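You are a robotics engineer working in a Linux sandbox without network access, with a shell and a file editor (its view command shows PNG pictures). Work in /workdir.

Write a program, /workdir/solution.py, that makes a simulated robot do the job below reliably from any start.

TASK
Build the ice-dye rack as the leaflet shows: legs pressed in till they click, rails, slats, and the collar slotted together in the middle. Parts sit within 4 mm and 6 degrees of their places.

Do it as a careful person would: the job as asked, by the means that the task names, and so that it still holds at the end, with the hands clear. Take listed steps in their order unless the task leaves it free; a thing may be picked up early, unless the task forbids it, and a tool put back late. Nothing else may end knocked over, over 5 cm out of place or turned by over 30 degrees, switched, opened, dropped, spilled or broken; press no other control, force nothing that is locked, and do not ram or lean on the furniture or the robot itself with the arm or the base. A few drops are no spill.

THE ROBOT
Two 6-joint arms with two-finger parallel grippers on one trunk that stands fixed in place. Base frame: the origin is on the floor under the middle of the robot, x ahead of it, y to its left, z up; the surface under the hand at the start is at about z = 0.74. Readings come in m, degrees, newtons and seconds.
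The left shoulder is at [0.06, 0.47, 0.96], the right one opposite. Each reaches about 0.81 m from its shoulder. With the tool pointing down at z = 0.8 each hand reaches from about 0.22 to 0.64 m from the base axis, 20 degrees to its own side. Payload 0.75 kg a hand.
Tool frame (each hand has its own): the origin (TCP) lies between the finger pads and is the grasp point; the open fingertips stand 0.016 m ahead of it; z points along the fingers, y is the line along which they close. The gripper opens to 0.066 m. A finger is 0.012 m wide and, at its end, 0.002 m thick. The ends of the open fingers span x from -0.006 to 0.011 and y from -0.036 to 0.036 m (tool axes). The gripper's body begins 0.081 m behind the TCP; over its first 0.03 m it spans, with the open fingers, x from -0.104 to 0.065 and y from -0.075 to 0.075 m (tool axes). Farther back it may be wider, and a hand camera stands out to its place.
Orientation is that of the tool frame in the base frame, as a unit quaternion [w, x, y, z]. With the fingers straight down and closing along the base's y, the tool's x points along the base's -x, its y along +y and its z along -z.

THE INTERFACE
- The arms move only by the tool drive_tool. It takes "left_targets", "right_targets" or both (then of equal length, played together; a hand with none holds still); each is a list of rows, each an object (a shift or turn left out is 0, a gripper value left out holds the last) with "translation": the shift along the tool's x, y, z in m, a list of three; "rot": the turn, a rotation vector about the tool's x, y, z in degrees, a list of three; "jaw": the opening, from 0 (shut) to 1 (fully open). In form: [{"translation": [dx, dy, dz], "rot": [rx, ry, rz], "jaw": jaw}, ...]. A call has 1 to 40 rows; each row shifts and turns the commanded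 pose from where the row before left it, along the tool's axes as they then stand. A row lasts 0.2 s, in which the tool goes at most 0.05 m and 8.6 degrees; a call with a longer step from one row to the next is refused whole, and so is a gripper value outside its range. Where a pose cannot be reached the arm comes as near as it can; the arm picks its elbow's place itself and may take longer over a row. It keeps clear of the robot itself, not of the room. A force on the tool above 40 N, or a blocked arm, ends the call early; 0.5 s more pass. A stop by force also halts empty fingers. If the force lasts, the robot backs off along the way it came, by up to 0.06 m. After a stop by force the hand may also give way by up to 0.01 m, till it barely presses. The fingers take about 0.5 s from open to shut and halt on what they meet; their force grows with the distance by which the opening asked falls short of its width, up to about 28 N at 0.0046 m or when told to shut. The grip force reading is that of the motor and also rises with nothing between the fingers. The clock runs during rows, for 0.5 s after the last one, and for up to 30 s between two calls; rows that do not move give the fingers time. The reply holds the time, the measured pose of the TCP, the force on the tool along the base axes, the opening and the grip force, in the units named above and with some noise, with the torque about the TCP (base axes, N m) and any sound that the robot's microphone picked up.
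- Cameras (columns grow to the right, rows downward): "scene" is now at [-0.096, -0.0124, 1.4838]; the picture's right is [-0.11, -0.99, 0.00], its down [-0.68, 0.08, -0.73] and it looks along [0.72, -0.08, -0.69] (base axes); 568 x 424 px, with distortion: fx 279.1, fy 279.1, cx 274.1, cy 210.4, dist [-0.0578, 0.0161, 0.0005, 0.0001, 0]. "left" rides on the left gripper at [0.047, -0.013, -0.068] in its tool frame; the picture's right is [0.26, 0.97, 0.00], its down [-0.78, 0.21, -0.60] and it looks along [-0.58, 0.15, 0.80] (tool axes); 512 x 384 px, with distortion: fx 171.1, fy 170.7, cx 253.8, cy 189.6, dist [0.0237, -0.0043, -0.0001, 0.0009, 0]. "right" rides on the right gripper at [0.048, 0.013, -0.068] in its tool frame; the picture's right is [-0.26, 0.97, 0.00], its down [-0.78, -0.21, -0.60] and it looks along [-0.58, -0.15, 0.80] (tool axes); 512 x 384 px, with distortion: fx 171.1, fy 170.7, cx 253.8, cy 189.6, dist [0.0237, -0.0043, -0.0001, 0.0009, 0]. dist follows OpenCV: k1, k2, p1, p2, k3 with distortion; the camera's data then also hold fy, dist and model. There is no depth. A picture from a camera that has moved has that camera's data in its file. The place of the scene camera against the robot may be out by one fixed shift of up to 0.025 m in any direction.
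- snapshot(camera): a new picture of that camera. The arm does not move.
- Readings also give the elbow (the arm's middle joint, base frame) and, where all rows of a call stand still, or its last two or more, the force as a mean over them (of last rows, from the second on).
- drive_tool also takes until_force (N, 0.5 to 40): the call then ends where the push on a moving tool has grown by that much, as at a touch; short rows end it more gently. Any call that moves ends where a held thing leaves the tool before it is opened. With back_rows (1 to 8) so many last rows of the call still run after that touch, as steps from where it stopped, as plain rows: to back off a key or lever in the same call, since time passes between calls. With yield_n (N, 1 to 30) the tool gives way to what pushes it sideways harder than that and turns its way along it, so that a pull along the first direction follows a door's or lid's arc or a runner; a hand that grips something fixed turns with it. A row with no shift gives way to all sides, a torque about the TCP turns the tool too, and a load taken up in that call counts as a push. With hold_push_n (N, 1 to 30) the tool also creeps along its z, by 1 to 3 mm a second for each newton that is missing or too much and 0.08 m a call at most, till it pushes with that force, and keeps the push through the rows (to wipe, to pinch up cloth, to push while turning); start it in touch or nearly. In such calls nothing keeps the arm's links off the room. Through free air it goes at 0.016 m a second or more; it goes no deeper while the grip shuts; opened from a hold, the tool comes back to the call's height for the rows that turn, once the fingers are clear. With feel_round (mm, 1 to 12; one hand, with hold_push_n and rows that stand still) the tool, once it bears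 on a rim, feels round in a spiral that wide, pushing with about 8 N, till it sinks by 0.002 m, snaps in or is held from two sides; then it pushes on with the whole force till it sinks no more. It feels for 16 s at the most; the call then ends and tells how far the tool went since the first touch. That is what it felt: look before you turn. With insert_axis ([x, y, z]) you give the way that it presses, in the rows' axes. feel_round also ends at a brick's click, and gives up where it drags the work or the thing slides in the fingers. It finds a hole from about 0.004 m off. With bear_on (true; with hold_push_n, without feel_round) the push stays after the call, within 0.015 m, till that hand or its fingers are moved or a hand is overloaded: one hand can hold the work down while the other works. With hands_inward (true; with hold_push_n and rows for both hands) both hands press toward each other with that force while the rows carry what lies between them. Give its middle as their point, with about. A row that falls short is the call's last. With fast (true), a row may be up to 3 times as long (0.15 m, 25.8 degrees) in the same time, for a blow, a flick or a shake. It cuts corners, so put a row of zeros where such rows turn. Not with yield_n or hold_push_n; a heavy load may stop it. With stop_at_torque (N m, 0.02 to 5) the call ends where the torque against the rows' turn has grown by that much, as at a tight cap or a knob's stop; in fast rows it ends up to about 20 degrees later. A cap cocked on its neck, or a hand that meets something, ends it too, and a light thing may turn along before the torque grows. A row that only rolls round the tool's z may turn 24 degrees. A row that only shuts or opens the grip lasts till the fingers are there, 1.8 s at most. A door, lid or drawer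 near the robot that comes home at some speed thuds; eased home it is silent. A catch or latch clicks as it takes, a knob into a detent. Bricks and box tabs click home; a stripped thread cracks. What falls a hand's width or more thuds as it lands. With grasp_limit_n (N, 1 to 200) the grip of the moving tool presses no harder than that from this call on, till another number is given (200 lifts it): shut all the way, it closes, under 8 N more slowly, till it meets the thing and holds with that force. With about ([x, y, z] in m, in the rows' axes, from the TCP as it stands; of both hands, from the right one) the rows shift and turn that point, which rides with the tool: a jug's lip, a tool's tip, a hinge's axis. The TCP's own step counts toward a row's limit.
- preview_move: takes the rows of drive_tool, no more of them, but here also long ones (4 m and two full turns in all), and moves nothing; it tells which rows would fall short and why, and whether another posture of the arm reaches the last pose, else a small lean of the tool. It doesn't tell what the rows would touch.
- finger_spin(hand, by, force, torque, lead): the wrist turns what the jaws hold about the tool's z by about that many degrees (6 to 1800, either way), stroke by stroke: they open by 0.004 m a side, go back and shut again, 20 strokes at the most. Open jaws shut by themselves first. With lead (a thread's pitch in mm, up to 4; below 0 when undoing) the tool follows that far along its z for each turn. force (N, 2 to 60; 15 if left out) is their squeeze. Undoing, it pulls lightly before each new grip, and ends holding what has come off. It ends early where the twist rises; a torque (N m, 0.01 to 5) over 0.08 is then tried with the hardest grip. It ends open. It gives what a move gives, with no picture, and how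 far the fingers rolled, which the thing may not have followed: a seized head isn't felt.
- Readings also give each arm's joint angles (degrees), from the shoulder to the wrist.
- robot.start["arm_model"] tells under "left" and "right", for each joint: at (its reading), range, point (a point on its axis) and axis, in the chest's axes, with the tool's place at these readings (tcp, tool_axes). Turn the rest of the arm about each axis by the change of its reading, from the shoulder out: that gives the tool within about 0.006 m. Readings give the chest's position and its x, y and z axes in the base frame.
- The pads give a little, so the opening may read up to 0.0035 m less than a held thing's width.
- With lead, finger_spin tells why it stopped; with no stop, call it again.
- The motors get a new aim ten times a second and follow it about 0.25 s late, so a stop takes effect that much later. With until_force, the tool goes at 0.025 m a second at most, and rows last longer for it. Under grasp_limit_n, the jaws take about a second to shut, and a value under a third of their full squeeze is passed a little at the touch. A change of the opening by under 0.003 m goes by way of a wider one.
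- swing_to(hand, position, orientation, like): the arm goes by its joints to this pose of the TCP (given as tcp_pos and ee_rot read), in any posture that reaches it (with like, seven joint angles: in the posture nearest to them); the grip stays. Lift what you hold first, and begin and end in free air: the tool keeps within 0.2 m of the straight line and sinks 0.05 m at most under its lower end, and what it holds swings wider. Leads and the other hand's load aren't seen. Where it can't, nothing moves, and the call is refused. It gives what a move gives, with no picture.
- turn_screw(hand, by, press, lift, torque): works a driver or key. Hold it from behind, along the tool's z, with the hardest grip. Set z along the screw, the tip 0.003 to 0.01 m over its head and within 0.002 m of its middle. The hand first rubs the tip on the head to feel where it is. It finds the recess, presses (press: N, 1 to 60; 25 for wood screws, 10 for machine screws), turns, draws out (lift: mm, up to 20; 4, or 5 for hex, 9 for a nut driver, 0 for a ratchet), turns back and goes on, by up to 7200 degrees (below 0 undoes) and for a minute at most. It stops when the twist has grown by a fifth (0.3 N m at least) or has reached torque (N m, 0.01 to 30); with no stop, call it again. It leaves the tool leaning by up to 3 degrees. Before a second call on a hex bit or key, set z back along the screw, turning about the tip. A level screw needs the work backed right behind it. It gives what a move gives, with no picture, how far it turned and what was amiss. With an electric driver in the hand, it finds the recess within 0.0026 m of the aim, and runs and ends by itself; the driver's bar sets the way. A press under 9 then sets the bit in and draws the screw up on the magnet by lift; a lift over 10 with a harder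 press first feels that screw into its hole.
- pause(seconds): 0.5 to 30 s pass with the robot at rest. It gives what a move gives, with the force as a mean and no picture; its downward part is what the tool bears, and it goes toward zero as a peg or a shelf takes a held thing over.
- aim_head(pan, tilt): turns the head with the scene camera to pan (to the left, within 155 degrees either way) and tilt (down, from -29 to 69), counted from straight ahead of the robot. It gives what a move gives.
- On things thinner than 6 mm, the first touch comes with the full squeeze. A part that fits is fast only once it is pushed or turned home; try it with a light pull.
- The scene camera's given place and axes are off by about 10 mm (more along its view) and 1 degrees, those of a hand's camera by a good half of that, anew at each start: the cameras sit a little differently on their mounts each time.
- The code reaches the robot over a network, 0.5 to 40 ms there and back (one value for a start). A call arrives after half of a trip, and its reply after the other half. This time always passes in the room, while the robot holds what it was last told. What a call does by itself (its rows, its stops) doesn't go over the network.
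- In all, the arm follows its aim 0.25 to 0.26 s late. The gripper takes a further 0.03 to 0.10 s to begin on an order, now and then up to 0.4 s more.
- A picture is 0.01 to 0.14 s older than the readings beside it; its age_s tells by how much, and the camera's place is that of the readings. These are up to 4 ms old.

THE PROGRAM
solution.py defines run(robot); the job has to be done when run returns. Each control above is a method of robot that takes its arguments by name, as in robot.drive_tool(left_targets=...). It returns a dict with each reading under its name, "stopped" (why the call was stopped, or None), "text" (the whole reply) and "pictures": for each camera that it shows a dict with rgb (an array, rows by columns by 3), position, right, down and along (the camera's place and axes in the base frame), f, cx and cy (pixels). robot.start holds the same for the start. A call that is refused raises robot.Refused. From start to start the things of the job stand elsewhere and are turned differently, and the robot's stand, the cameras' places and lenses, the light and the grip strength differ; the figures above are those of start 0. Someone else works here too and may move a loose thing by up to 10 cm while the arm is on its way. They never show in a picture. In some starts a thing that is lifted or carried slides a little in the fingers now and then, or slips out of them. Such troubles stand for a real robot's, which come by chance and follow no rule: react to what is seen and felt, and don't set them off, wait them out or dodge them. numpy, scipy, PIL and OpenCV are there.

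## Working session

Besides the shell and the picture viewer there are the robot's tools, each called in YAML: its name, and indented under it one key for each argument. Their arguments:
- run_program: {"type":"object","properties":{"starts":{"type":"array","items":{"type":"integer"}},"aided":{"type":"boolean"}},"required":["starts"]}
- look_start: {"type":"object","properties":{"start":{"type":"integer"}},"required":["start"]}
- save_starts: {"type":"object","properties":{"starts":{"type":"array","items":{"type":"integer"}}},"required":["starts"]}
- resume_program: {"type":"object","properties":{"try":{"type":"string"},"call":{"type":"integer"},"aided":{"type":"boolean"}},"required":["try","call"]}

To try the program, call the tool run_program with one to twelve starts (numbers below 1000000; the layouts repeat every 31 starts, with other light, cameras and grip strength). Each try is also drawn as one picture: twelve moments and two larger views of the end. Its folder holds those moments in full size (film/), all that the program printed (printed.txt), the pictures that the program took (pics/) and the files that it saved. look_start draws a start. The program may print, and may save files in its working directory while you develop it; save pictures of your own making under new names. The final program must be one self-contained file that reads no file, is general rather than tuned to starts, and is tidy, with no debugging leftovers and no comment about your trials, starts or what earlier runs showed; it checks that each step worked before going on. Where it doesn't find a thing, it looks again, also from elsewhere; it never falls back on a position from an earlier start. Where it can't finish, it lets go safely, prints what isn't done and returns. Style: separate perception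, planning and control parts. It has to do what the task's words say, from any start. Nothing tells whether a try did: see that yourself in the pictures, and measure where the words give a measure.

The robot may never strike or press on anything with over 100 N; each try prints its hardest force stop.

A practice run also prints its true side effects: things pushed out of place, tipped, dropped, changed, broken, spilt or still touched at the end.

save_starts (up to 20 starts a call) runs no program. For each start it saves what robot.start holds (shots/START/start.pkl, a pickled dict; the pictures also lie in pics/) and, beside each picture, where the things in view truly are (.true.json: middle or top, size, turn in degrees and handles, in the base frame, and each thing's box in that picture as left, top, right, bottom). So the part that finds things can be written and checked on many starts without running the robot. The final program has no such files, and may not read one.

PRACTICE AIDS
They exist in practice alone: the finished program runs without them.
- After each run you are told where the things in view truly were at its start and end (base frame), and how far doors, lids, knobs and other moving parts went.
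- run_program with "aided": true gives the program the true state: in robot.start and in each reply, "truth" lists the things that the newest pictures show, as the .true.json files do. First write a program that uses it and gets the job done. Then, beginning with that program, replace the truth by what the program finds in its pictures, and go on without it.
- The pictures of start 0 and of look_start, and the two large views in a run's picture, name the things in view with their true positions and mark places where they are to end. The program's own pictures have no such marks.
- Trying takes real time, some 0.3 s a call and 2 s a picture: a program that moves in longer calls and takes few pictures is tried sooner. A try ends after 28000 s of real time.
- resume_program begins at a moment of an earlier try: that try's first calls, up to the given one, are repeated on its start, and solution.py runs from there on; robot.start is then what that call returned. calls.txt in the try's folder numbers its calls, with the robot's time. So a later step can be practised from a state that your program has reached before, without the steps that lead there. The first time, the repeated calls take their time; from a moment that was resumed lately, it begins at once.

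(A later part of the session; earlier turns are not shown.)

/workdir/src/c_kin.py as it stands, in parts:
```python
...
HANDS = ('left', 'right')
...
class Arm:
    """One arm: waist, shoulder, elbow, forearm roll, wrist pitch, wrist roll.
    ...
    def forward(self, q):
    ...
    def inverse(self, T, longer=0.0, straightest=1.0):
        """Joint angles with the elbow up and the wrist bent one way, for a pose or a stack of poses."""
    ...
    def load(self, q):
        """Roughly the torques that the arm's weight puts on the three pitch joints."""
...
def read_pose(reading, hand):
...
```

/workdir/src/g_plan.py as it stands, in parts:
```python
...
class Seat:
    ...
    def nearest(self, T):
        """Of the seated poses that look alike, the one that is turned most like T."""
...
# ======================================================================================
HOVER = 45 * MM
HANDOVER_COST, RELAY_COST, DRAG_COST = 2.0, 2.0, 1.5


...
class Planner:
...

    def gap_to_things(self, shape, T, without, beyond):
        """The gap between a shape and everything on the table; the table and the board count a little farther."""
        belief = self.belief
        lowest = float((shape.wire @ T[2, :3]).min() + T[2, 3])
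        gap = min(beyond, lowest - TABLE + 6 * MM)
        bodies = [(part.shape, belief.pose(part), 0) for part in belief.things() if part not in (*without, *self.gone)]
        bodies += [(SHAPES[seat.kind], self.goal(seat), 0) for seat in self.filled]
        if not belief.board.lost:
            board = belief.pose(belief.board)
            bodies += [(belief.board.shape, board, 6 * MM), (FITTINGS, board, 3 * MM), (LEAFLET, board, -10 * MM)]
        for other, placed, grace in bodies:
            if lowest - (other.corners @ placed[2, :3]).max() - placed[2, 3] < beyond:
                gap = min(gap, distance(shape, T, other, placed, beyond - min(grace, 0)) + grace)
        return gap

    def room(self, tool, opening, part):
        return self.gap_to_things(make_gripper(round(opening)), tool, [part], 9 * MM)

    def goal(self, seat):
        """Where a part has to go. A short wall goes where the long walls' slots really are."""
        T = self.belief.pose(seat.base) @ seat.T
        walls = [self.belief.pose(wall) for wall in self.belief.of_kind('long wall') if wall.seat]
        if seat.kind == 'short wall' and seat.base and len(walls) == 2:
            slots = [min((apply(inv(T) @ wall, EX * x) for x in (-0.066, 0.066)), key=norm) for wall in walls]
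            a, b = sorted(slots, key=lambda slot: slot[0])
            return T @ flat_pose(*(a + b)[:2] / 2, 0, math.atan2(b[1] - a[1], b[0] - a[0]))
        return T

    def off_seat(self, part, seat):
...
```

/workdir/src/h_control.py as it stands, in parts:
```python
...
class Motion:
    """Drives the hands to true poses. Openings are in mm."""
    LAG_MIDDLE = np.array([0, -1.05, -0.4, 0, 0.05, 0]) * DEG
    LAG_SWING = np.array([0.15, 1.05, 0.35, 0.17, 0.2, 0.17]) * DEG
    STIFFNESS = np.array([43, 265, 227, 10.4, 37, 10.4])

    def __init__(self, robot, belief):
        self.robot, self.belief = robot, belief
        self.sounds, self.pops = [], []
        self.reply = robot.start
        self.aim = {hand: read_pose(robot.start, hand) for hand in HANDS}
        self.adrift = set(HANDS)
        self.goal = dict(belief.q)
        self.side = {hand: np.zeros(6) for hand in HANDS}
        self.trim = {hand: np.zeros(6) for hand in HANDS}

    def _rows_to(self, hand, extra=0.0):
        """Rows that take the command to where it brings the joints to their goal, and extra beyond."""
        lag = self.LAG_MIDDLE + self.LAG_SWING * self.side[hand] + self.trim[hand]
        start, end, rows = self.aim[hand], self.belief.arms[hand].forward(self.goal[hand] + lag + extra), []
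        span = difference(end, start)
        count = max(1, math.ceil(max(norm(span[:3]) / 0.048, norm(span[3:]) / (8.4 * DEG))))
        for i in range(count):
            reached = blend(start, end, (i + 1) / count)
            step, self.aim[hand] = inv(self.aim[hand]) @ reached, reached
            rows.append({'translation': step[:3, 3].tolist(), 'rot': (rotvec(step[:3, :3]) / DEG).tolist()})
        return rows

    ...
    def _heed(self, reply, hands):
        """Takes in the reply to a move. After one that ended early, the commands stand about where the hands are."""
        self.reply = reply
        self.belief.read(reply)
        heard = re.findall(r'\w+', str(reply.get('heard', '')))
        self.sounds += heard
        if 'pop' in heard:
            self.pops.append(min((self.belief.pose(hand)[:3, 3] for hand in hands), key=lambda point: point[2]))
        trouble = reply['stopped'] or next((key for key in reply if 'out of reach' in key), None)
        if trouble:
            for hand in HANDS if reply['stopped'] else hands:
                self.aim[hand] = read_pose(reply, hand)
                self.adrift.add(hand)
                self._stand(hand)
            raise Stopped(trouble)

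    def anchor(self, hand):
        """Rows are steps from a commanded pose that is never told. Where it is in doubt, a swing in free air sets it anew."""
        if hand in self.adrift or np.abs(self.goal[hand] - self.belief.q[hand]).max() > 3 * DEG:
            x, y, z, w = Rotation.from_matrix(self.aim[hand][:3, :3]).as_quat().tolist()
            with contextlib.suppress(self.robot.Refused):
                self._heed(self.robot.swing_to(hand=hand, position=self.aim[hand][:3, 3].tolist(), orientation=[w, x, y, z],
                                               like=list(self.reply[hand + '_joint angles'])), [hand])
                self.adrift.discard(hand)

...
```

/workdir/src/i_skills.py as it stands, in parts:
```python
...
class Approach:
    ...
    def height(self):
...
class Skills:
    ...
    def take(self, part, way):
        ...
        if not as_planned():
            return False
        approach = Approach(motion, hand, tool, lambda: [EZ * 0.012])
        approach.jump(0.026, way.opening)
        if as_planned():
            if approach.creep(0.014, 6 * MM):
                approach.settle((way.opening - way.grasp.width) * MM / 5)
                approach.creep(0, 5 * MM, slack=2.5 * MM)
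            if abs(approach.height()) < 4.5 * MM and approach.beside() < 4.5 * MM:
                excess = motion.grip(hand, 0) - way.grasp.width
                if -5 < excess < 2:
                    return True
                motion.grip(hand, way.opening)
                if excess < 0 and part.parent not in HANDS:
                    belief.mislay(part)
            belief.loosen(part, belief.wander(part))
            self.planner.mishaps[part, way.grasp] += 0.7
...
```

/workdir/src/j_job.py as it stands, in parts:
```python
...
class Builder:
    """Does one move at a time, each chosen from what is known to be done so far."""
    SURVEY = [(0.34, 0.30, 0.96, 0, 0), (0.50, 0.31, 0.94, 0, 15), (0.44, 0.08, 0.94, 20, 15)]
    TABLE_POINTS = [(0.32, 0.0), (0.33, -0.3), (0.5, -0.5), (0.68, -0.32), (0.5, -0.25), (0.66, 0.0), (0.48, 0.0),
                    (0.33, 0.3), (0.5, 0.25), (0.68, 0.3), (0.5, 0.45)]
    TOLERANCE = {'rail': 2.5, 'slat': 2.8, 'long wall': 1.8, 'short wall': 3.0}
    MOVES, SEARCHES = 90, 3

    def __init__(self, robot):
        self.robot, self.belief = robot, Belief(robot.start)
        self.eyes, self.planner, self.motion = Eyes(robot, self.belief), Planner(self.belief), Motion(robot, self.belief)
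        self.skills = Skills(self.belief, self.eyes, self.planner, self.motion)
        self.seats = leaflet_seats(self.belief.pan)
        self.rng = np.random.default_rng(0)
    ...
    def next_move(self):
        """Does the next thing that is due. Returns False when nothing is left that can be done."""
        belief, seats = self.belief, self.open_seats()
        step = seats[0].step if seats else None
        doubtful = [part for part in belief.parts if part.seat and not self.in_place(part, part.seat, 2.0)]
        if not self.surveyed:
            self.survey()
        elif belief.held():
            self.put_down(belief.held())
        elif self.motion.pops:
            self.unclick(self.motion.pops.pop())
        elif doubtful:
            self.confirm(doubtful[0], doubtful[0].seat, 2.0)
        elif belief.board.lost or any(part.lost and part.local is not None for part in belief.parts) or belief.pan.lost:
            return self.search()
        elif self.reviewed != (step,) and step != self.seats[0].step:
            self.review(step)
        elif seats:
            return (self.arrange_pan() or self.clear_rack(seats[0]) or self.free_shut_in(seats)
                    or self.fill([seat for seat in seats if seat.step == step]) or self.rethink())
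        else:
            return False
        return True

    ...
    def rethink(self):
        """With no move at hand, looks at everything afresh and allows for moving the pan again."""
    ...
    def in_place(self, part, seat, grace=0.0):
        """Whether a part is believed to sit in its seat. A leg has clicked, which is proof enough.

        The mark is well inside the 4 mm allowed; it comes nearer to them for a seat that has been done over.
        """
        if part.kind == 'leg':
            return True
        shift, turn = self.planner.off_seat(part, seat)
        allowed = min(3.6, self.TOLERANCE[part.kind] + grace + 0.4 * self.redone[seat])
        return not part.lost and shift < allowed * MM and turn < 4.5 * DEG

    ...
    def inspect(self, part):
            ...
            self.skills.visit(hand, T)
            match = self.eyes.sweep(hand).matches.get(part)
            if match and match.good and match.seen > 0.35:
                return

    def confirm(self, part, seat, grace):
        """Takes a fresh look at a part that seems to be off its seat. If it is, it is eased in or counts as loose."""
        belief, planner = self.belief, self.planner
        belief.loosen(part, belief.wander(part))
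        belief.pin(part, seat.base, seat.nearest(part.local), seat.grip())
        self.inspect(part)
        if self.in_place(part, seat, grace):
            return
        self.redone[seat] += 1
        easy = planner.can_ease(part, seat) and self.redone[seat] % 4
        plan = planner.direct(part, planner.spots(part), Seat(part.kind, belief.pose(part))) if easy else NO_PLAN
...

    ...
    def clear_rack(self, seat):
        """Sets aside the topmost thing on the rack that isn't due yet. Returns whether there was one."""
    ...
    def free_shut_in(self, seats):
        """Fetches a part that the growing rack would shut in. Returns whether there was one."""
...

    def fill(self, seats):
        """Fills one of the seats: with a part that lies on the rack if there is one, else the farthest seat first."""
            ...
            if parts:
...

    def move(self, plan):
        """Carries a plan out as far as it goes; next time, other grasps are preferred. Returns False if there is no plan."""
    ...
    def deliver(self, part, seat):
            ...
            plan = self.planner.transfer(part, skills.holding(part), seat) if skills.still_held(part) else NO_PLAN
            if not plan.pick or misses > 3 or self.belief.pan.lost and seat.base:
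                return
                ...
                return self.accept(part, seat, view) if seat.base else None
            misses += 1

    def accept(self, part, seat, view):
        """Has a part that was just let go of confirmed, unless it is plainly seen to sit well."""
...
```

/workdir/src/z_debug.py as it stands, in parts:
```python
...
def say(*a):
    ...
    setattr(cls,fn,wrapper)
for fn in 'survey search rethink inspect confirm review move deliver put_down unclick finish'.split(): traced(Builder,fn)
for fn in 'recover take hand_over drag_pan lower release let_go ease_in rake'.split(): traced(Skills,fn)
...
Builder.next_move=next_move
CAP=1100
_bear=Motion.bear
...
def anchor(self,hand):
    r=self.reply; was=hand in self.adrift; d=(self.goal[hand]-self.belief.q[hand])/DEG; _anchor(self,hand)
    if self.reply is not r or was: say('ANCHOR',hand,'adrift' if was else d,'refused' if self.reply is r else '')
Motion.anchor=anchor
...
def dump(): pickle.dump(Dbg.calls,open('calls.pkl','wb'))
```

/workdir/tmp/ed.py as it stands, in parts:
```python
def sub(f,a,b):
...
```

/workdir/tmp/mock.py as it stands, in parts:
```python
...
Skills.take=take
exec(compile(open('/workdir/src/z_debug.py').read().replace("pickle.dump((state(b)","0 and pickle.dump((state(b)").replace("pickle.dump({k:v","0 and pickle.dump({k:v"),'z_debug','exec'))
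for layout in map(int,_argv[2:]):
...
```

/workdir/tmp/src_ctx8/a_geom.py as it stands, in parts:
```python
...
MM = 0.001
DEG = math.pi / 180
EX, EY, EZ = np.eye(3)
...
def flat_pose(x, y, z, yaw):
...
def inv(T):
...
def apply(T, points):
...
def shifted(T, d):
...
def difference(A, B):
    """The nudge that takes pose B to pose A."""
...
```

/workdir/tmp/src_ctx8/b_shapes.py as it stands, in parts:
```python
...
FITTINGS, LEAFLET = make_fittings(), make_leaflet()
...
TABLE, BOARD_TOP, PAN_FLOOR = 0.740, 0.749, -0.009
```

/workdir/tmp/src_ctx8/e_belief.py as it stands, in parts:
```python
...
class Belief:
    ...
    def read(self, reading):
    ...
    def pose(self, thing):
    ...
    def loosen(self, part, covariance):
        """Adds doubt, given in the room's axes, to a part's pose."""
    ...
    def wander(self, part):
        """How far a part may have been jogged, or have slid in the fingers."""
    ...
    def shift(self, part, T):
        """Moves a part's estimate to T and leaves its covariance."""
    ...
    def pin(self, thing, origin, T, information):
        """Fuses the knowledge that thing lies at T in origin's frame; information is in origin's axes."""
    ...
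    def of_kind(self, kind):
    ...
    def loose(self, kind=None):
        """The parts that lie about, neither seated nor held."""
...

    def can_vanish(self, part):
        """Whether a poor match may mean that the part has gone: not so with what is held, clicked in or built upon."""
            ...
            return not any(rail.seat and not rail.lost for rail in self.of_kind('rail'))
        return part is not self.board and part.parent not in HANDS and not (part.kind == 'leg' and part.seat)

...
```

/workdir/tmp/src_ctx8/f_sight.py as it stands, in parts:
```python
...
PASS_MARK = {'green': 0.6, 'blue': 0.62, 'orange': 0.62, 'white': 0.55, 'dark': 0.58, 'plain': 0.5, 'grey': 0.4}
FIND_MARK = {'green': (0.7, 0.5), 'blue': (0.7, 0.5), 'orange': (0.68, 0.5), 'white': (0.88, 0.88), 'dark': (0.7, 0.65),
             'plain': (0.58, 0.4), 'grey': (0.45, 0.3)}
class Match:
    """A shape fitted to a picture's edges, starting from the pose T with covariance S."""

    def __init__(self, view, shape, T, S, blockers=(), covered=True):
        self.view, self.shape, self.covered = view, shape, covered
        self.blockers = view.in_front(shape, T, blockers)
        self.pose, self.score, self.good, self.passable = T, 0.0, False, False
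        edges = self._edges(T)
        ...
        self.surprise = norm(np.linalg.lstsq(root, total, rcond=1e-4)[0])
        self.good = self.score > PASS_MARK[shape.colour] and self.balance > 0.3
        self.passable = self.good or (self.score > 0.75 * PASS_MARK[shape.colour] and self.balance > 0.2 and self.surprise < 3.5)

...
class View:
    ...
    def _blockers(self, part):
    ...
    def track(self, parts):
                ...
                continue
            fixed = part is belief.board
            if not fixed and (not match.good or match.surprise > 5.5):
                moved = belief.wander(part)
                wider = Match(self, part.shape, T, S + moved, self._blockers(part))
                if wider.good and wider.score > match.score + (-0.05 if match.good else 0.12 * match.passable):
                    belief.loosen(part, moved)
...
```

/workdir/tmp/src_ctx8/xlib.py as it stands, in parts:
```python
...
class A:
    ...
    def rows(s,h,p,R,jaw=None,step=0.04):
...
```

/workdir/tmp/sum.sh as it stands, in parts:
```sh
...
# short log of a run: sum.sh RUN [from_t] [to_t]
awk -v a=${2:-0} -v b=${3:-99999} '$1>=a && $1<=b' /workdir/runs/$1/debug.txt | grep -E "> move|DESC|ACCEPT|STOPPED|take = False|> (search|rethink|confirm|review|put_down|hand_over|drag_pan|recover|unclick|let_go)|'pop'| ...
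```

```bash
cd /workdir && cat > tmp/g1.py <<'EOF'
import sys,re
exec(open('/workdir/tmp/off.py').read())
np.set_printoptions(precision=2,suppress=True,linewidth=200)
from scipy.optimize import least_squares
D={}
for run in sys.argv[1:]:
    start=pickle.load(open(f'/workdir/runs/{run}/looks/start.pkl','rb')); C=pickle.load(open(f'runs/{run}/calls.pkl','rb'))
    for h in HANDS:
        arm=Arm(start,h); rows=[]; prev=None
        for c in C:
            q=arm.inverse(read_pose(c,h))
            if h in c['rows'] and prev is not None and not c['stopped']:
                cmd=arm.inverse(c['aim'][h]); ld=np.zeros(6); ld[[1,2,4]]=arm.load(q)
                rows.append(np.r_[(cmd-q)/DEG,ld,c['side'][h],(q-prev)/DEG,c['rows'][h],c[h+'_ft_force'],c[h+'_tcp_pos'][2],c['t'],q/DEG])
            prev=q
        D[run,h]=np.array(rows)
pickle.dump(D,open('tmp/g1.pkl','wb'))
for j in range(6):
    print('joint',j)
    for k,R in D.items():
        sel=(np.abs(R[:,12+j])>0.99)&(R[:,18+j]*R[:,12+j]>0.3)
        r=R[sel]; y=r[:,j]; s=r[:,12+j]; L=r[:,6+j]; L0=np.median(R[:,6+j])
        A=np.c_[np.ones(len(s)),s] if j not in(1,2,4) else np.c_[np.ones(len(s)),s,L-L0,s*(L-L0)]
        x=least_squares(lambda x:A@x-y,np.zeros(A.shape[1]),loss='cauchy',f_scale=0.2).x
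        print('  ',k[0][-2:],k[1][0],len(r),'L0 %.2f sdL %.2f'%(L0,L.std()),x,'mad %.2f'%(np.median(np.abs(A@x-y))*1.48))
EOF
python3 tmp/g1.py 021_start31 021_start33 021_start42 021_start50
```

```text
joint 0
   31 l 67 L0 0.00 sdL 0.00 [-0.    0.18] mad 0.15
   31 r 78 L0 0.00 sdL 0.00 [-0.02  0.11] mad 0.14
   33 l 115 L0 0.00 sdL 0.00 [0.06 0.16] mad 0.18
   33 r 33 L0 0.00 sdL 0.00 [-0.06  0.12] mad 0.14
   42 l 40 L0 0.00 sdL 0.00 [0.02 0.2 ] mad 0.10
   42 r 68 L0 0.00 sdL 0.00 [0.09 0.16] mad 0.11
   50 l 39 L0 0.00 sdL 0.00 [0.05 0.16] mad 0.23
   50 r 49 L0 0.00 sdL 0.00 [-0.02  0.14] mad 0.15
joint 1
   31 l 188 L0 8.76 sdL 1.47 [-1.65  1.36 -0.17  0.09] mad 0.18
   31 r 241 L0 8.46 sdL 1.42 [-1.07  1.19 -0.06  0.09] mad 0.25
   33 l 377 L0 6.35 sdL 1.45 [-1.14  1.01 -0.17  0.08] mad 0.18
   33 r 99 L0 8.58 sdL 1.42 [-1.67  1.29 -0.18  0.07] mad 0.22
   42 l 104 L0 8.42 sdL 1.66 [-1.62  1.21 -0.18  0.07] mad 0.19
   42 r 227 L0 7.67 sdL 1.49 [-1.25  1.15 -0.14  0.06] mad 0.22
   50 l 104 L0 8.18 sdL 1.27 [-1.54  1.15 -0.19  0.08] mad 0.17
   50 r 163 L0 8.13 sdL 1.43 [-1.56  1.18 -0.16  0.08] mad 0.23
joint 2
   31 l 134 L0 3.69 sdL 0.41 [-0.54  0.5  -0.07  0.03] mad 0.35
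   31 r 190 L0 3.71 sdL 0.33 [-1.52  0.33 -0.87 -0.09] mad 0.64
   33 l 219 L0 2.54 sdL 0.75 [-0.29  0.3  -0.24  0.  ] mad 0.31
   33 r 76 L0 3.63 sdL 0.36 [-0.44  0.3   0.09 -0.15] mad 0.38
   42 l 84 L0 3.59 sdL 0.35 [-0.32  0.42 -0.11  0.09] mad 0.30
   42 r 162 L0 3.39 sdL 0.46 [-0.58  0.4  -0.08  0.06] mad 0.35
   50 l 88 L0 3.59 sdL 0.31 [-0.43  0.59 -0.15  0.33] mad 0.43
   50 r 150 L0 3.58 sdL 0.35 [-0.28  0.34 -0.   -0.07] mad 0.46
joint 3
   31 l 128 L0 0.00 sdL 0.00 [-0.02  0.19] mad 0.32
   31 r 168 L0 0.00 sdL 0.00 [0.1  0.16] mad 0.20
   33 l 256 L0 0.00 sdL 0.00 [0.06 0.15] mad 0.24
   33 r 60 L0 0.00 sdL 0.00 [-0.02  0.18] mad 0.21
   42 l 57 L0 0.00 sdL 0.00 [0.04 0.15] mad 0.25
   42 r 130 L0 0.00 sdL 0.00 [-0.12  0.17] mad 0.21
   50 l 68 L0 0.00 sdL 0.00 [-0.01  0.19] mad 0.25
   50 r 103 L0 0.00 sdL 0.00 [-0.1  0.2] mad 0.33
joint 4
   31 l 203 L0 0.14 sdL 0.23 [-0.02  0.2  -0.2  -0.18] mad 0.28
   31 r 305 L0 0.10 sdL 0.15 [0.33 0.24 0.63 0.24] mad 0.40
   33 l 404 L0 -0.03 sdL 0.21 [ 0.05  0.25  0.03 -0.05] mad 0.26
   33 r 132 L0 0.14 sdL 0.22 [-0.04  0.22 -0.53  0.11] mad 0.20
   42 l 132 L0 0.05 sdL 0.15 [-0.12  0.11 -0.37 -0.21] mad 0.28
   42 r 261 L0 -0.01 sdL 0.18 [ 0.09  0.23 -0.3  -0.01] mad 0.33
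   50 l 142 L0 0.09 sdL 0.13 [-0.12  0.27 -1.04 -0.14] mad 0.32
   50 r 222 L0 0.02 sdL 0.21 [-0.11  0.11 -0.01 -0.11] mad 0.33
joint 5
   31 l 171 L0 0.00 sdL 0.00 [0.   0.14] mad 0.32
   31 r 232 L0 0.00 sdL 0.00 [0.04 0.09] mad 0.38
   33 l 313 L0 0.00 sdL 0.00 [0.1  0.14] mad 0.26
   33 r 80 L0 0.00 sdL 0.00 [-0.06  0.11] mad 0.28
   42 l 74 L0 0.00 sdL 0.00 [0.03 0.2 ] mad 0.27
   42 r 166 L0 0.00 sdL 0.00 [0.06 0.18] mad 0.30
   50 l 94 L0 0.00 sdL 0.00 [0.07 0.12] mad 0.27
   50 r 140 L0 0.00 sdL 0.00 [0.07 0.27] mad 0.32
```

```bash
cd /workdir && cat > tmp/g2.py <<'EOF'
import pickle,numpy as np
np.set_printoptions(precision=2,suppress=True,linewidth=200)
D=pickle.load(open('tmp/g1.pkl','rb'))
for k,R in D.items():
    L=R[:,6:12]; s=R[:,12:18]; mid=L*np.array([0,-0.18,-0.12,0,-0.3,0]); sw=np.array([.15,.5,.4,.17,.2,.17])+np.array([0,.08,0,0,0,0])*L
    res=R[:,:6]-mid-sw*s; t=R[:,29]; free=(R[:,24]>3)
    print(k,' '.join('%d:%s'%(a,np.median(res[free&(t>=a)&(t<a+120)][:,[1,2,4]],0).round(1)) for a in range(0,1100,120) if (free&(t>=a)&(t<a+120)).sum()>5).replace('  ',' '))
EOF
python3 tmp/g2.py; grep -E "ANCHOR|STOPPED" runs/021_start31/debug.txt runs/021_start42/debug.txt | cut -c1-170
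```

```text
('021_start31', 'left') 0:[-0.2 0.3 -0.1] 120:[-0.  0.1 -0.1] 240:[-0.1 -0. -0.1] 360:[-0. -0.3 0.1] 720:[-0.1 -0.3 0.3] 840:[-0.3 -0.1 0.1]
('021_start31', 'right') 0:[ 0.1 -0.2 0. ] 120:[ 0.1 0. -0.1] 240:[ 0.2 -0.3 0.1] 480:[ 0.3 -0.6 0.1] 600:[ 0.3 -0.9 0.5] 720:[ 0.6 -1.4 0.7] 840:[ 0.5 -0.9 0.3] 960:[ 0.4 -0.9 0.3]
('021_start33', 'left') 120:[-0. -0.1 -0. ] 240:[ 0. -0.1 0. ] 360:[-0.1 0.1 0.1] 480:[-0.  0.1 -0.2] 600:[-0.  0.1 0. ] 720:[ 0. -0.  0.1] 840:[ 0.1 -0.1 0. ] 960:[ 0.1 -0. -0. ] 1080:[-0.1 0.1 0.2]
('021_start33', 'right') 0:[-0.2 0.2 0. ] 120:[-0.4 0.2 -0. ] 840:[-0.2 0.  0.1] 960:[ 0. -0.2 0.1]
('021_start42', 'left') 120:[-0.1 -0. -0.1] 240:[-0.1 0.1 -0.1] 480:[ 0.1 -0.1 0.1]
('021_start42', 'right') 0:[-0.1 0.1 0. ] 120:[ 0.1 -0.2 0.1] 240:[ 0.2 -0.1 0. ] 360:[ 0.1 -0.2 0.1] 600:[ 0.2 -0.2 0.2] 720:[ 0. -0.1 0.1]
('021_start50', 'left') 240:[-0.1 0.  0.1] 360:[-0.  0.2 -0.2] 480:[-0. -0.  0.1]
('021_start50', 'right') 0:[ 0. -0.1 0.2] 120:[-0.1 0.1 -0.1] 240:[-0.1 0. -0. ] 480:[-0.2 0.3 -0.2] 600:[-0.2 0.4 -0.3]
runs/021_start31/debug.txt:   0.0    1   ANCHOR left adrift 
runs/021_start31/debug.txt:   0.0    1   ANCHOR right adrift 
runs/021_start42/debug.txt:   0.0    1   ANCHOR left adrift 
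runs/021_start42/debug.txt:   0.0    1   ANCHOR right adrift 
```

```bash
cd /workdir && head -8 runs/021_start31/calls.txt | cut -c1-260; grep -c . runs/021_start31/calls.txt; grep -n swing runs/021_start*/calls.txt | cut -c1-120 | tail -8; grep -B1 -A1 swing runs/021_start50/calls.txt | tail -6 | cut -c1-100
```

```text
1 1.1 s aim_head
2 1.9 s swing_to
3 2.7 s swing_to
4 4.5 s drive_tool
5 6.6 s drive_tool
6 6.7 s snapshot
7 18.7 s drive_tool
8 18.7 s snapshot
941
runs/021_start33/calls.txt:2:2 1.8 s swing_to
runs/021_start33/calls.txt:3:3 2.6 s swing_to
runs/021_start42/calls.txt:2:2 1.9 s swing_to
runs/021_start42/calls.txt:3:3 2.6 s swing_to
runs/021_start50/calls.txt:2:2 1.9 s swing_to
runs/021_start50/calls.txt:3:3 2.6 s swing_to
runs/021_start50/calls.txt:269:269 330.4 s swing_to
runs/021_start50/calls.txt:273:273 337.0 s swing_to
269 330.4 s swing_to
270 332.7 s drive_tool
--
272 336.3 s drive_tool
273 337.0 s swing_to
274 339.9 s drive_tool
```

```bash
cd /workdir && cp -r src tmp/src_ctx9 && cat tmp/ed.py && cat > tmp/e1.py <<'EOF'
exec(open('/workdir/tmp/ed.py').read())
# --- wide matches only on clear evidence
sub('f_sight.py',"""FIND_MARK = {""","""CLEAR_MARK = {'green': 0.72, 'blue': 0.77, 'orange': 0.74, 'white': 0.85, 'dark': 0.7, 'plain': 0.68, 'grey': 0.6}
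FIND_MARK = {""")
sub('f_sight.py','''    """A shape fitted to a picture's edges, starting from the pose T with covariance S."""
''','''    """A shape fitted to a picture's edges, starting from the pose T with covariance S.

    A passable or good fit can refine what is expected; only a clear one can overturn it.
    """
''')
sub('f_sight.py',"self.pose, self.score, self.good, self.passable = T, 0.0, False, False","self.pose, self.score, self.clear, self.good, self.passable = T, 0.0, False, False, False")
sub('f_sight.py',"""        self.good = self.score > PASS_MARK""","""        self.clear = self.score > CLEAR_MARK[shape.colour] and self.balance > 0.5 and self.surprise < 5.5
        self.good = self.score > PASS_MARK""")
sub('f_sight.py',"""            fixed = part is belief.board
            if not fixed and (not match.good or match.surprise > 5.5):
                moved = belief.wander(part)
                wider = Match(self, part.shape, T, S + moved, self._blockers(part))
                if wider.good and wider.score""","""            in_plain_view = match.seen > (0.25 if part.parent in HANDS else 0.4)
            if in_plain_view and not belief.is_fast(part) and (not match.good or match.surprise > 5.5):
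                moved = belief.wander(part)
                wider = Match(self, part.shape, T, S + moved, self._blockers(part))
                if wider.clear and wider.score""")
sub('e_belief.py','''    def can_vanish(self, part):''','''    def is_fast(self, part):
        return part is self.board or (part.kind == 'leg' and part.seat is not None)

    def can_vanish(self, part):''')
sub('e_belief.py',"return part is not self.board and part.parent not in HANDS and not (part.kind == 'leg' and part.seat)","return part.parent not in HANDS and not self.is_fast(part)")
sub('j_job.py',"if match and match.good and match.seen > 0.35:","if match and match.clear and match.seen > 0.35:")
sub('j_job.py',"""        belief, planner = self.belief, self.planner
        belief.loosen(part, belief.wander(part))
        belief.pin(""","""        belief, planner = self.belief, self.planner
        if part.lost:
            belief.shift(part, belief.pose(seat.base) @ seat.nearest(part.local))
        belief.loosen(part, belief.wander(part))
        belief.pin(""")
# --- shallow grasps beside the board's edge
sub('g_plan.py','''    def gap_to_things(self, shape, T, without, beyond):
        """The gap between a shape and everything on the table; the table and the board count a little farther."""
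        belief = self.belief
        lowest = float((shape.wire @ T[2, :3]).min() + T[2, 3])
        gap = min(beyond, lowest - TABLE + 6 * MM)''','''    def gap_to_things(self, shape, T, without, beyond, give=6 * MM):
        """The gap between a shape and everything on the table. The table and the board count as lower by give."""
        belief = self.belief
        lowest = float((shape.wire @ T[2, :3]).min() + T[2, 3])
        gap = min(beyond, lowest - TABLE + give)''')
sub('g_plan.py',"[(belief.board.shape, board, 6 * MM), (FITTINGS","[(belief.board.shape, shifted(board, -EZ * give), 0), (FITTINGS")
sub('g_plan.py',"tool, [part], 9 * MM)","tool, [part], 9 * MM, SHORTFALL[part.kind] + 2 * MM)")
sub('g_plan.py',"""HOVER = 45 * MM
""","""HOVER = 45 * MM
SHORTFALL = collections.defaultdict(lambda: 4.5 * MM, slat=7.5 * MM, rail=7 * MM)  # how much too shallow a grasp may be
""")
sub('i_skills.py',"if abs(approach.height()) < 4.5 * MM and","if -4.5 * MM < approach.height() < SHORTFALL[part.kind] and")
# --- collar spacing
sub('g_plan.py','''        T = self.belief.pose(seat.base) @ seat.T
        walls = [self.belief.pose(wall) for wall in self.belief.of_kind('long wall') if wall.seat]
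        if seat.kind == 'short wall' and seat.base and len(walls) == 2:
            slots = [min((apply(inv(T) @ wall, EX * x) for x in (-0.066, 0.066)), key=norm) for wall in walls]
            a, b = sorted(slots, key=lambda slot: slot[0])
            return T @ flat_pose(*(a + b)[:2] / 2, 0, math.atan2(b[1] - a[1], b[0] - a[0]))
        return T
''','''        T, slots = self.belief.pose(seat.base) @ seat.T, self.slots(seat)
        if len(slots) == 2:
            a, b = sorted(slots.values(), key=lambda slot: slot[0])
            return T @ flat_pose(*(a + b)[:2] / 2, 0, math.atan2(b[1] - a[1], b[0] - a[0]))
        return T

    def slots(self, seat):
        """For a short wall's seat: where in its frame each long wall has its slot."""
        walls = [wall for wall in self.belief.of_kind('long wall') if wall.seat and seat.base and seat.kind == 'short wall']
        return {wall: min((apply(inv(seat.T) @ wall.local, EX * x) for x in (-0.066, 0.066)), key=norm) for wall in walls}
''')
sub('j_job.py',"""self.clear_rack(seats[0]) or self.free_shut_in(seats)
                    or self.fill([seat for seat in seats if seat.step == step]) or self.rethink())""","""self.clear_rack(seats[0]) or self.free_shut_in(seats) or any(map(self.space_walls, seats))
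                    or self.fill([seat for seat in seats if seat.step == step]) or self.rethink())""")
sub('j_job.py','''    def fill(self, seats):''','''    def space_walls(self, seat):
        """Rights a long wall if the two stand too wide or narrow for this seat. Returns whether that took a move."""
        excess = {wall: abs(slot[0]) / MM - 46 for wall, slot in self.planner.slots(seat).items()}
        if len(excess) < 2 or abs(sum(excess.values())) < 2.4 + 0.5 * sum(self.redone[wall.seat] for wall in excess):
            return False
        wall = max(excess, key=lambda wall: abs(excess[wall]))
        self.redone[wall.seat] += 1
        self.reseat(wall, wall.seat)
        return True

    def fill(self, seats):''')
sub('j_job.py','''        """Takes a fresh look at a part that seems to be off its seat. If it is, it is eased in or counts as loose."""
        belief, planner = self.belief, self.planner
''','''        """Takes a fresh look at a part that seems to be off its seat, and acts if it is."""
        belief = self.belief
''')
sub('j_job.py','''        if self.in_place(part, seat, grace):
            return
        self.redone[seat] += 1
        easy''','''        if not self.in_place(part, seat, grace):
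            self.reseat(part, seat)

    def reseat(self, part, seat):
        """Eases a part into its seat if it is near enough; otherwise it counts as loose from now on."""
        belief, planner = self.belief, self.planner
        self.redone[seat] += 1
        easy''')
sub('j_job.py',"""        self.redone[wall.seat] += 1
        self.reseat(wall""","""        self.reseat(wall""")
sub('j_job.py',"TOLERANCE = {'rail': 2.5, 'slat': 2.8, 'long wall': 1.8, 'short wall': 3.0}","TOLERANCE = {'rail': 2.4, 'slat': 2.0, 'long wall': 1.8, 'short wall': 2.6}")
sub('j_job.py',"allowed = min(3.6, self.TOLERANCE[part.kind] + grace + 0.4 * self.redone[seat])","allowed = min(3.6, min(3.1, self.TOLERANCE[part.kind] + grace) + 0.25 * self.redone[seat])")
sub('j_job.py',"if not plan.pick or misses > 3 or self.belief.pan.lost and seat.base:","if not plan.pick or misses == (2 if part.kind == 'slat' else 4) or self.belief.pan.lost and seat.base:")
sub('j_job.py',"""            misses += 1
""","""            misses += 1
            self.belief.loosen(self.belief.pan, 0.03 * self.belief.wander(self.belief.pan))
""")
# --- joint lag with load; regular anchoring
sub('h_control.py',"""    LAG_MIDDLE = np.array([0, -1.05, -0.4, 0, 0.05, 0]) * DEG
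    LAG_SWING = np.array([0.15, 1.05, 0.35, 0.17, 0.2, 0.17]) * DEG
""","""    SAG = np.array([0, 0.18, 0.12, 0, 0.3, 0]) * DEG
    FRICTION, LOADED_FRICTION = np.array([[0.15, 0.5, 0.38, 0.17, 0.2, 0.15], [0, 0.08, 0, 0, 0, 0]]) * DEG
    MOST_STEPS = 80
""")
sub('h_control.py',"        self.adrift = set(HANDS)\n","        self.steps = dict.fromkeys(HANDS, np.inf)\n")
sub('h_control.py',"""        lag = self.LAG_MIDDLE + self.LAG_SWING * self.side[hand] + self.trim[hand]
        start, end, rows = self.aim[hand], self.belief.arms[hand].forward(self.goal[hand] + lag + extra), []
""","""        arm, load = self.belief.arms[hand], np.zeros(6)
        load[arm.PITCHES] = arm.load(self.goal[hand])
        lag = (self.FRICTION + self.LOADED_FRICTION * np.abs(load)) * self.side[hand] - self.SAG * load + self.trim[hand]
        start, end, rows = self.aim[hand], arm.forward(self.goal[hand] + lag + extra), []
""")
sub('h_control.py',"""        for i in range(count):
            reached""","""        self.steps[hand] += count
        for i in range(count):
            reached""")
sub('h_control.py',"                self.adrift.add(hand)\n","                self.steps[hand] = np.inf\n")
sub('h_control.py','''Where it is in doubt, a swing in free air sets it anew."""
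        if hand in self.adrift or''','''Now and then a swing in free air sets it anew."""
        if self.steps[hand] > self.MOST_STEPS or''')
sub('h_control.py',"self.adrift.discard(hand)","self.steps[hand] = 0")
sub('z_debug.py',"was=hand in self.adrift;","was=self.steps[hand]>self.MOST_STEPS;")
sub('z_debug.py',"if self.reply is not r or was: say('ANCHOR',hand,'adrift' if was else d,'refused' if self.reply is r else '')","if self.reply is not r or was: say('ANCHOR',hand,'adrift' if was else d,'refused' if self.reply is r else 'moved %s'%(difference(read_pose(self.reply,hand),read_pose(r,hand))[:3]*1000))")
sub('z_debug.py',"'survey search rethink inspect confirm review","'survey search rethink inspect confirm reseat review")
EOF
python3 tmp/e1.py && sed -i 's/rethink|confirm|/rethink|confirm|reseat|/' tmp/sum.sh && ./mk.sh src/z_debug.py && timeout 500 python3 tmp/mock.py 1 2 5 2>&1 | tail -12
```

```text
def sub(f,a,b):
    f='/workdir/src/'+f; s=open(f).read(); assert s.count(a)==1,(f,a[:60],s.count(a)); open(f,'w').write(s.replace(a,b))
2 Not done: 4 x leg, 2 x rail, 5 x slat, 2 x long wall, 2 x short wall
   sim 847 s, cpu 57 s
5 Not done: 4 x leg, 2 x rail, 5 x slat, 2 x long wall, 2 x short wall
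   sim 817 s, cpu 39 s
```

```bash
cd /workdir && cat tmp/mock.py; head -c 1500 debug.txt 2>/dev/null
```

```text
# kinematic mock of the robot: exercises the job logic only.  usage: mock.py TROUBLE LAYOUT...
import sys; _argv=sys.argv; sys.argv=['x']
exec(open('/workdir/tmp/p1.py').read())
os.makedirs('/workdir/tmp/mockrun',exist_ok=True); os.chdir('/workdir/tmp/mockrun')
TROUBLE=float(_argv[1])
class Refused(Exception): pass
class FakeMatch: good=True; seen=1.0; score=0.9
class FakeView:
    def __init__(s,parts): s.matches={p:FakeMatch() for p in parts if p.local is not None and not p.lost}
class Robot:
    Refused=Refused
    def __init__(s,layout):
        s.start=pickle.load(open(f'/workdir/shots/{layout}/start.pkl','rb')); s.truth=truth_belief(layout); s.t=0; s.gap={h:0.066 for h in HANDS}
        s.rng=np.random.default_rng(layout); s.hidden=[]; s.first=True; s.snapped=set()
    def aim_head(s,**k): pass
    def snapshot(s,camera): return {'pictures':{camera:{'rgb':np.zeros((4,4,3))}}}
    def swing_to(s,hand,position,orientation,like): assert len(like)==7; return s.drive_tool(**{hand+'_targets':[{}]})
    def drive_tool(s,**k):
        B=Dbg.b; b=B.belief; r={'stopped':None,'text':''}; s.t+=0.5+0.2*max(map(len,k.values())); r['t']=s.t
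        for key,rows in k.items():
            assert 1<=len(rows)<=40
            h=key.split('_')[0]
            for row in rows:
                assert norm(row.get('translation',0))<=0.05 and norm(row.get('rot',0))<=8.6
                if 'jaw' in row:
                    assert 0<=row['jaw']<=1
                    s.gap[h]=row['jaw']*0.066
                    if row['jaw']==0 and s.rng.random()>TROUBLE: s.gap[h]=(s.way.grasp.width-1.5)*MM
        held=b.held()
        if held and s.rng.random()<TROUBLE/10:
            s.gap[held.parent]=0; r['stopped']='slip'
            pl=next(B.planner.free_places(held,RESTING[held.kind][s.rng.integers(len(RESTING[held.kind]))],b.pose(held)[:2,3]))[1]
            s.hidden.append((held.kind,pl.T))
        elif s.rng.random()<TROUBLE/50: r['stopped']='force'
        for h in HANDS:
            T=b.arms[h].forward(B.motion.goal[h]); x,y,z,w=Rotation.from_matrix(T[:3,:3]).as_quat()
            r[h+'_tcp_pos']=T[:3,3]; r[h+'_ee_rot']=[w,x,y,z]; r[h+'_finger_gap']=s.gap[h]; r[h+'_ft_force']=[0,0,0]; r[h+'_joint angles']=[0]*7
        if held and held.kind=='leg' and any(B.planner.off_seat(held,x)[0]<0.003 for x in B.seats[:4]): r['heard']='snap'
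        return r
def fake_study(self,camera,data,parts,search=()):
    b,R=self.belief,self.robot
    if R.first:
        R.first=False
        for p,t in zip(b.parts,R.truth.parts):
            if t.local is not None: b.put(p,t.local,spread(1,0.3)); p.lost=False; p.sightings=3
    for kind,T in list(R.hidden):
        if kind in search and R.rng.random()<0.6:
            p=next(p for p in b.of_kind(kind) if p.lost); b.put(p,T,spread(1,0.3)); p.lost=False; p.seat=None; R.hidden=[x for x in R.hidden if x[1] is not T]
    for p in parts[:2]:
        if p.parent is b.pan and p.kind!='leg' and R.rng.random()<TROUBLE: b.shift(p,shifted(b.pose(p),EX*0.005))
    return FakeView(parts)
Eyes.study=fake_study
_mis=Belief.mislay
def mis(self,part):
    if part.parent not in HANDS: Dbg.b.robot.hidden.append((part.kind,self.pose(part)))
    _mis(self,part)
Belief.mislay=mis
_take=Skills.take
def take(self,part,way): self.motion.robot.way=way; return _take(self,part,way)
Skills.take=take
exec(compile(open('/workdir/src/z_debug.py').read().replace("pickle.dump((state(b)","0 and pickle.dump((state(b)").replace("pickle.dump({k:v","0 and pickle.dump({k:v"),'z_debug','exec'))
for layout in map(int,_argv[2:]):
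    Dbg.t=0; CAP=3000; Dbg.f=open(f'debug{layout}.txt','w',buffering=1); t=time.time(); R=Robot(layout); print(layout,end=' ',flush=True); run(R); print('   sim %.0f s, cpu %.0f s'%(R.t,time.time()-t),flush=True)
```

```bash
cd /workdir && sed -i 's/class FakeMatch: good=True;/class FakeMatch: good=True; clear=True;/' tmp/mock.py && (timeout 500 python3 tmp/mock.py 0.1 2 5 11 2>&1 | tail -8 & timeout 500 python3 tmp/mock.py 0.05 0 19 25 2>&1 | tail -8; wait); grep -c reseat tmp/mockrun/debug{2,5,11}.txt
```

```text
0 The rack is built.
   sim 776 s, cpu 14 s
19 The rack is built.
   sim 644 s, cpu 16 s
25 The rack is built.
   sim 620 s, cpu 11 s
2 The rack is built.
   sim 722 s, cpu 21 s
5 The rack is built.
   sim 772 s, cpu 14 s
11 The rack is built.
   sim 785 s, cpu 18 s
tmp/mockrun/debug2.txt:0
tmp/mockrun/debug5.txt:2
tmp/mockrun/debug11.txt:1
```

```bash
cd /workdir && sed -i 's/^CAP=1100/CAP=1500/' src/z_debug.py && ./mk.sh src/z_debug.py
```

```text
(no output)
```

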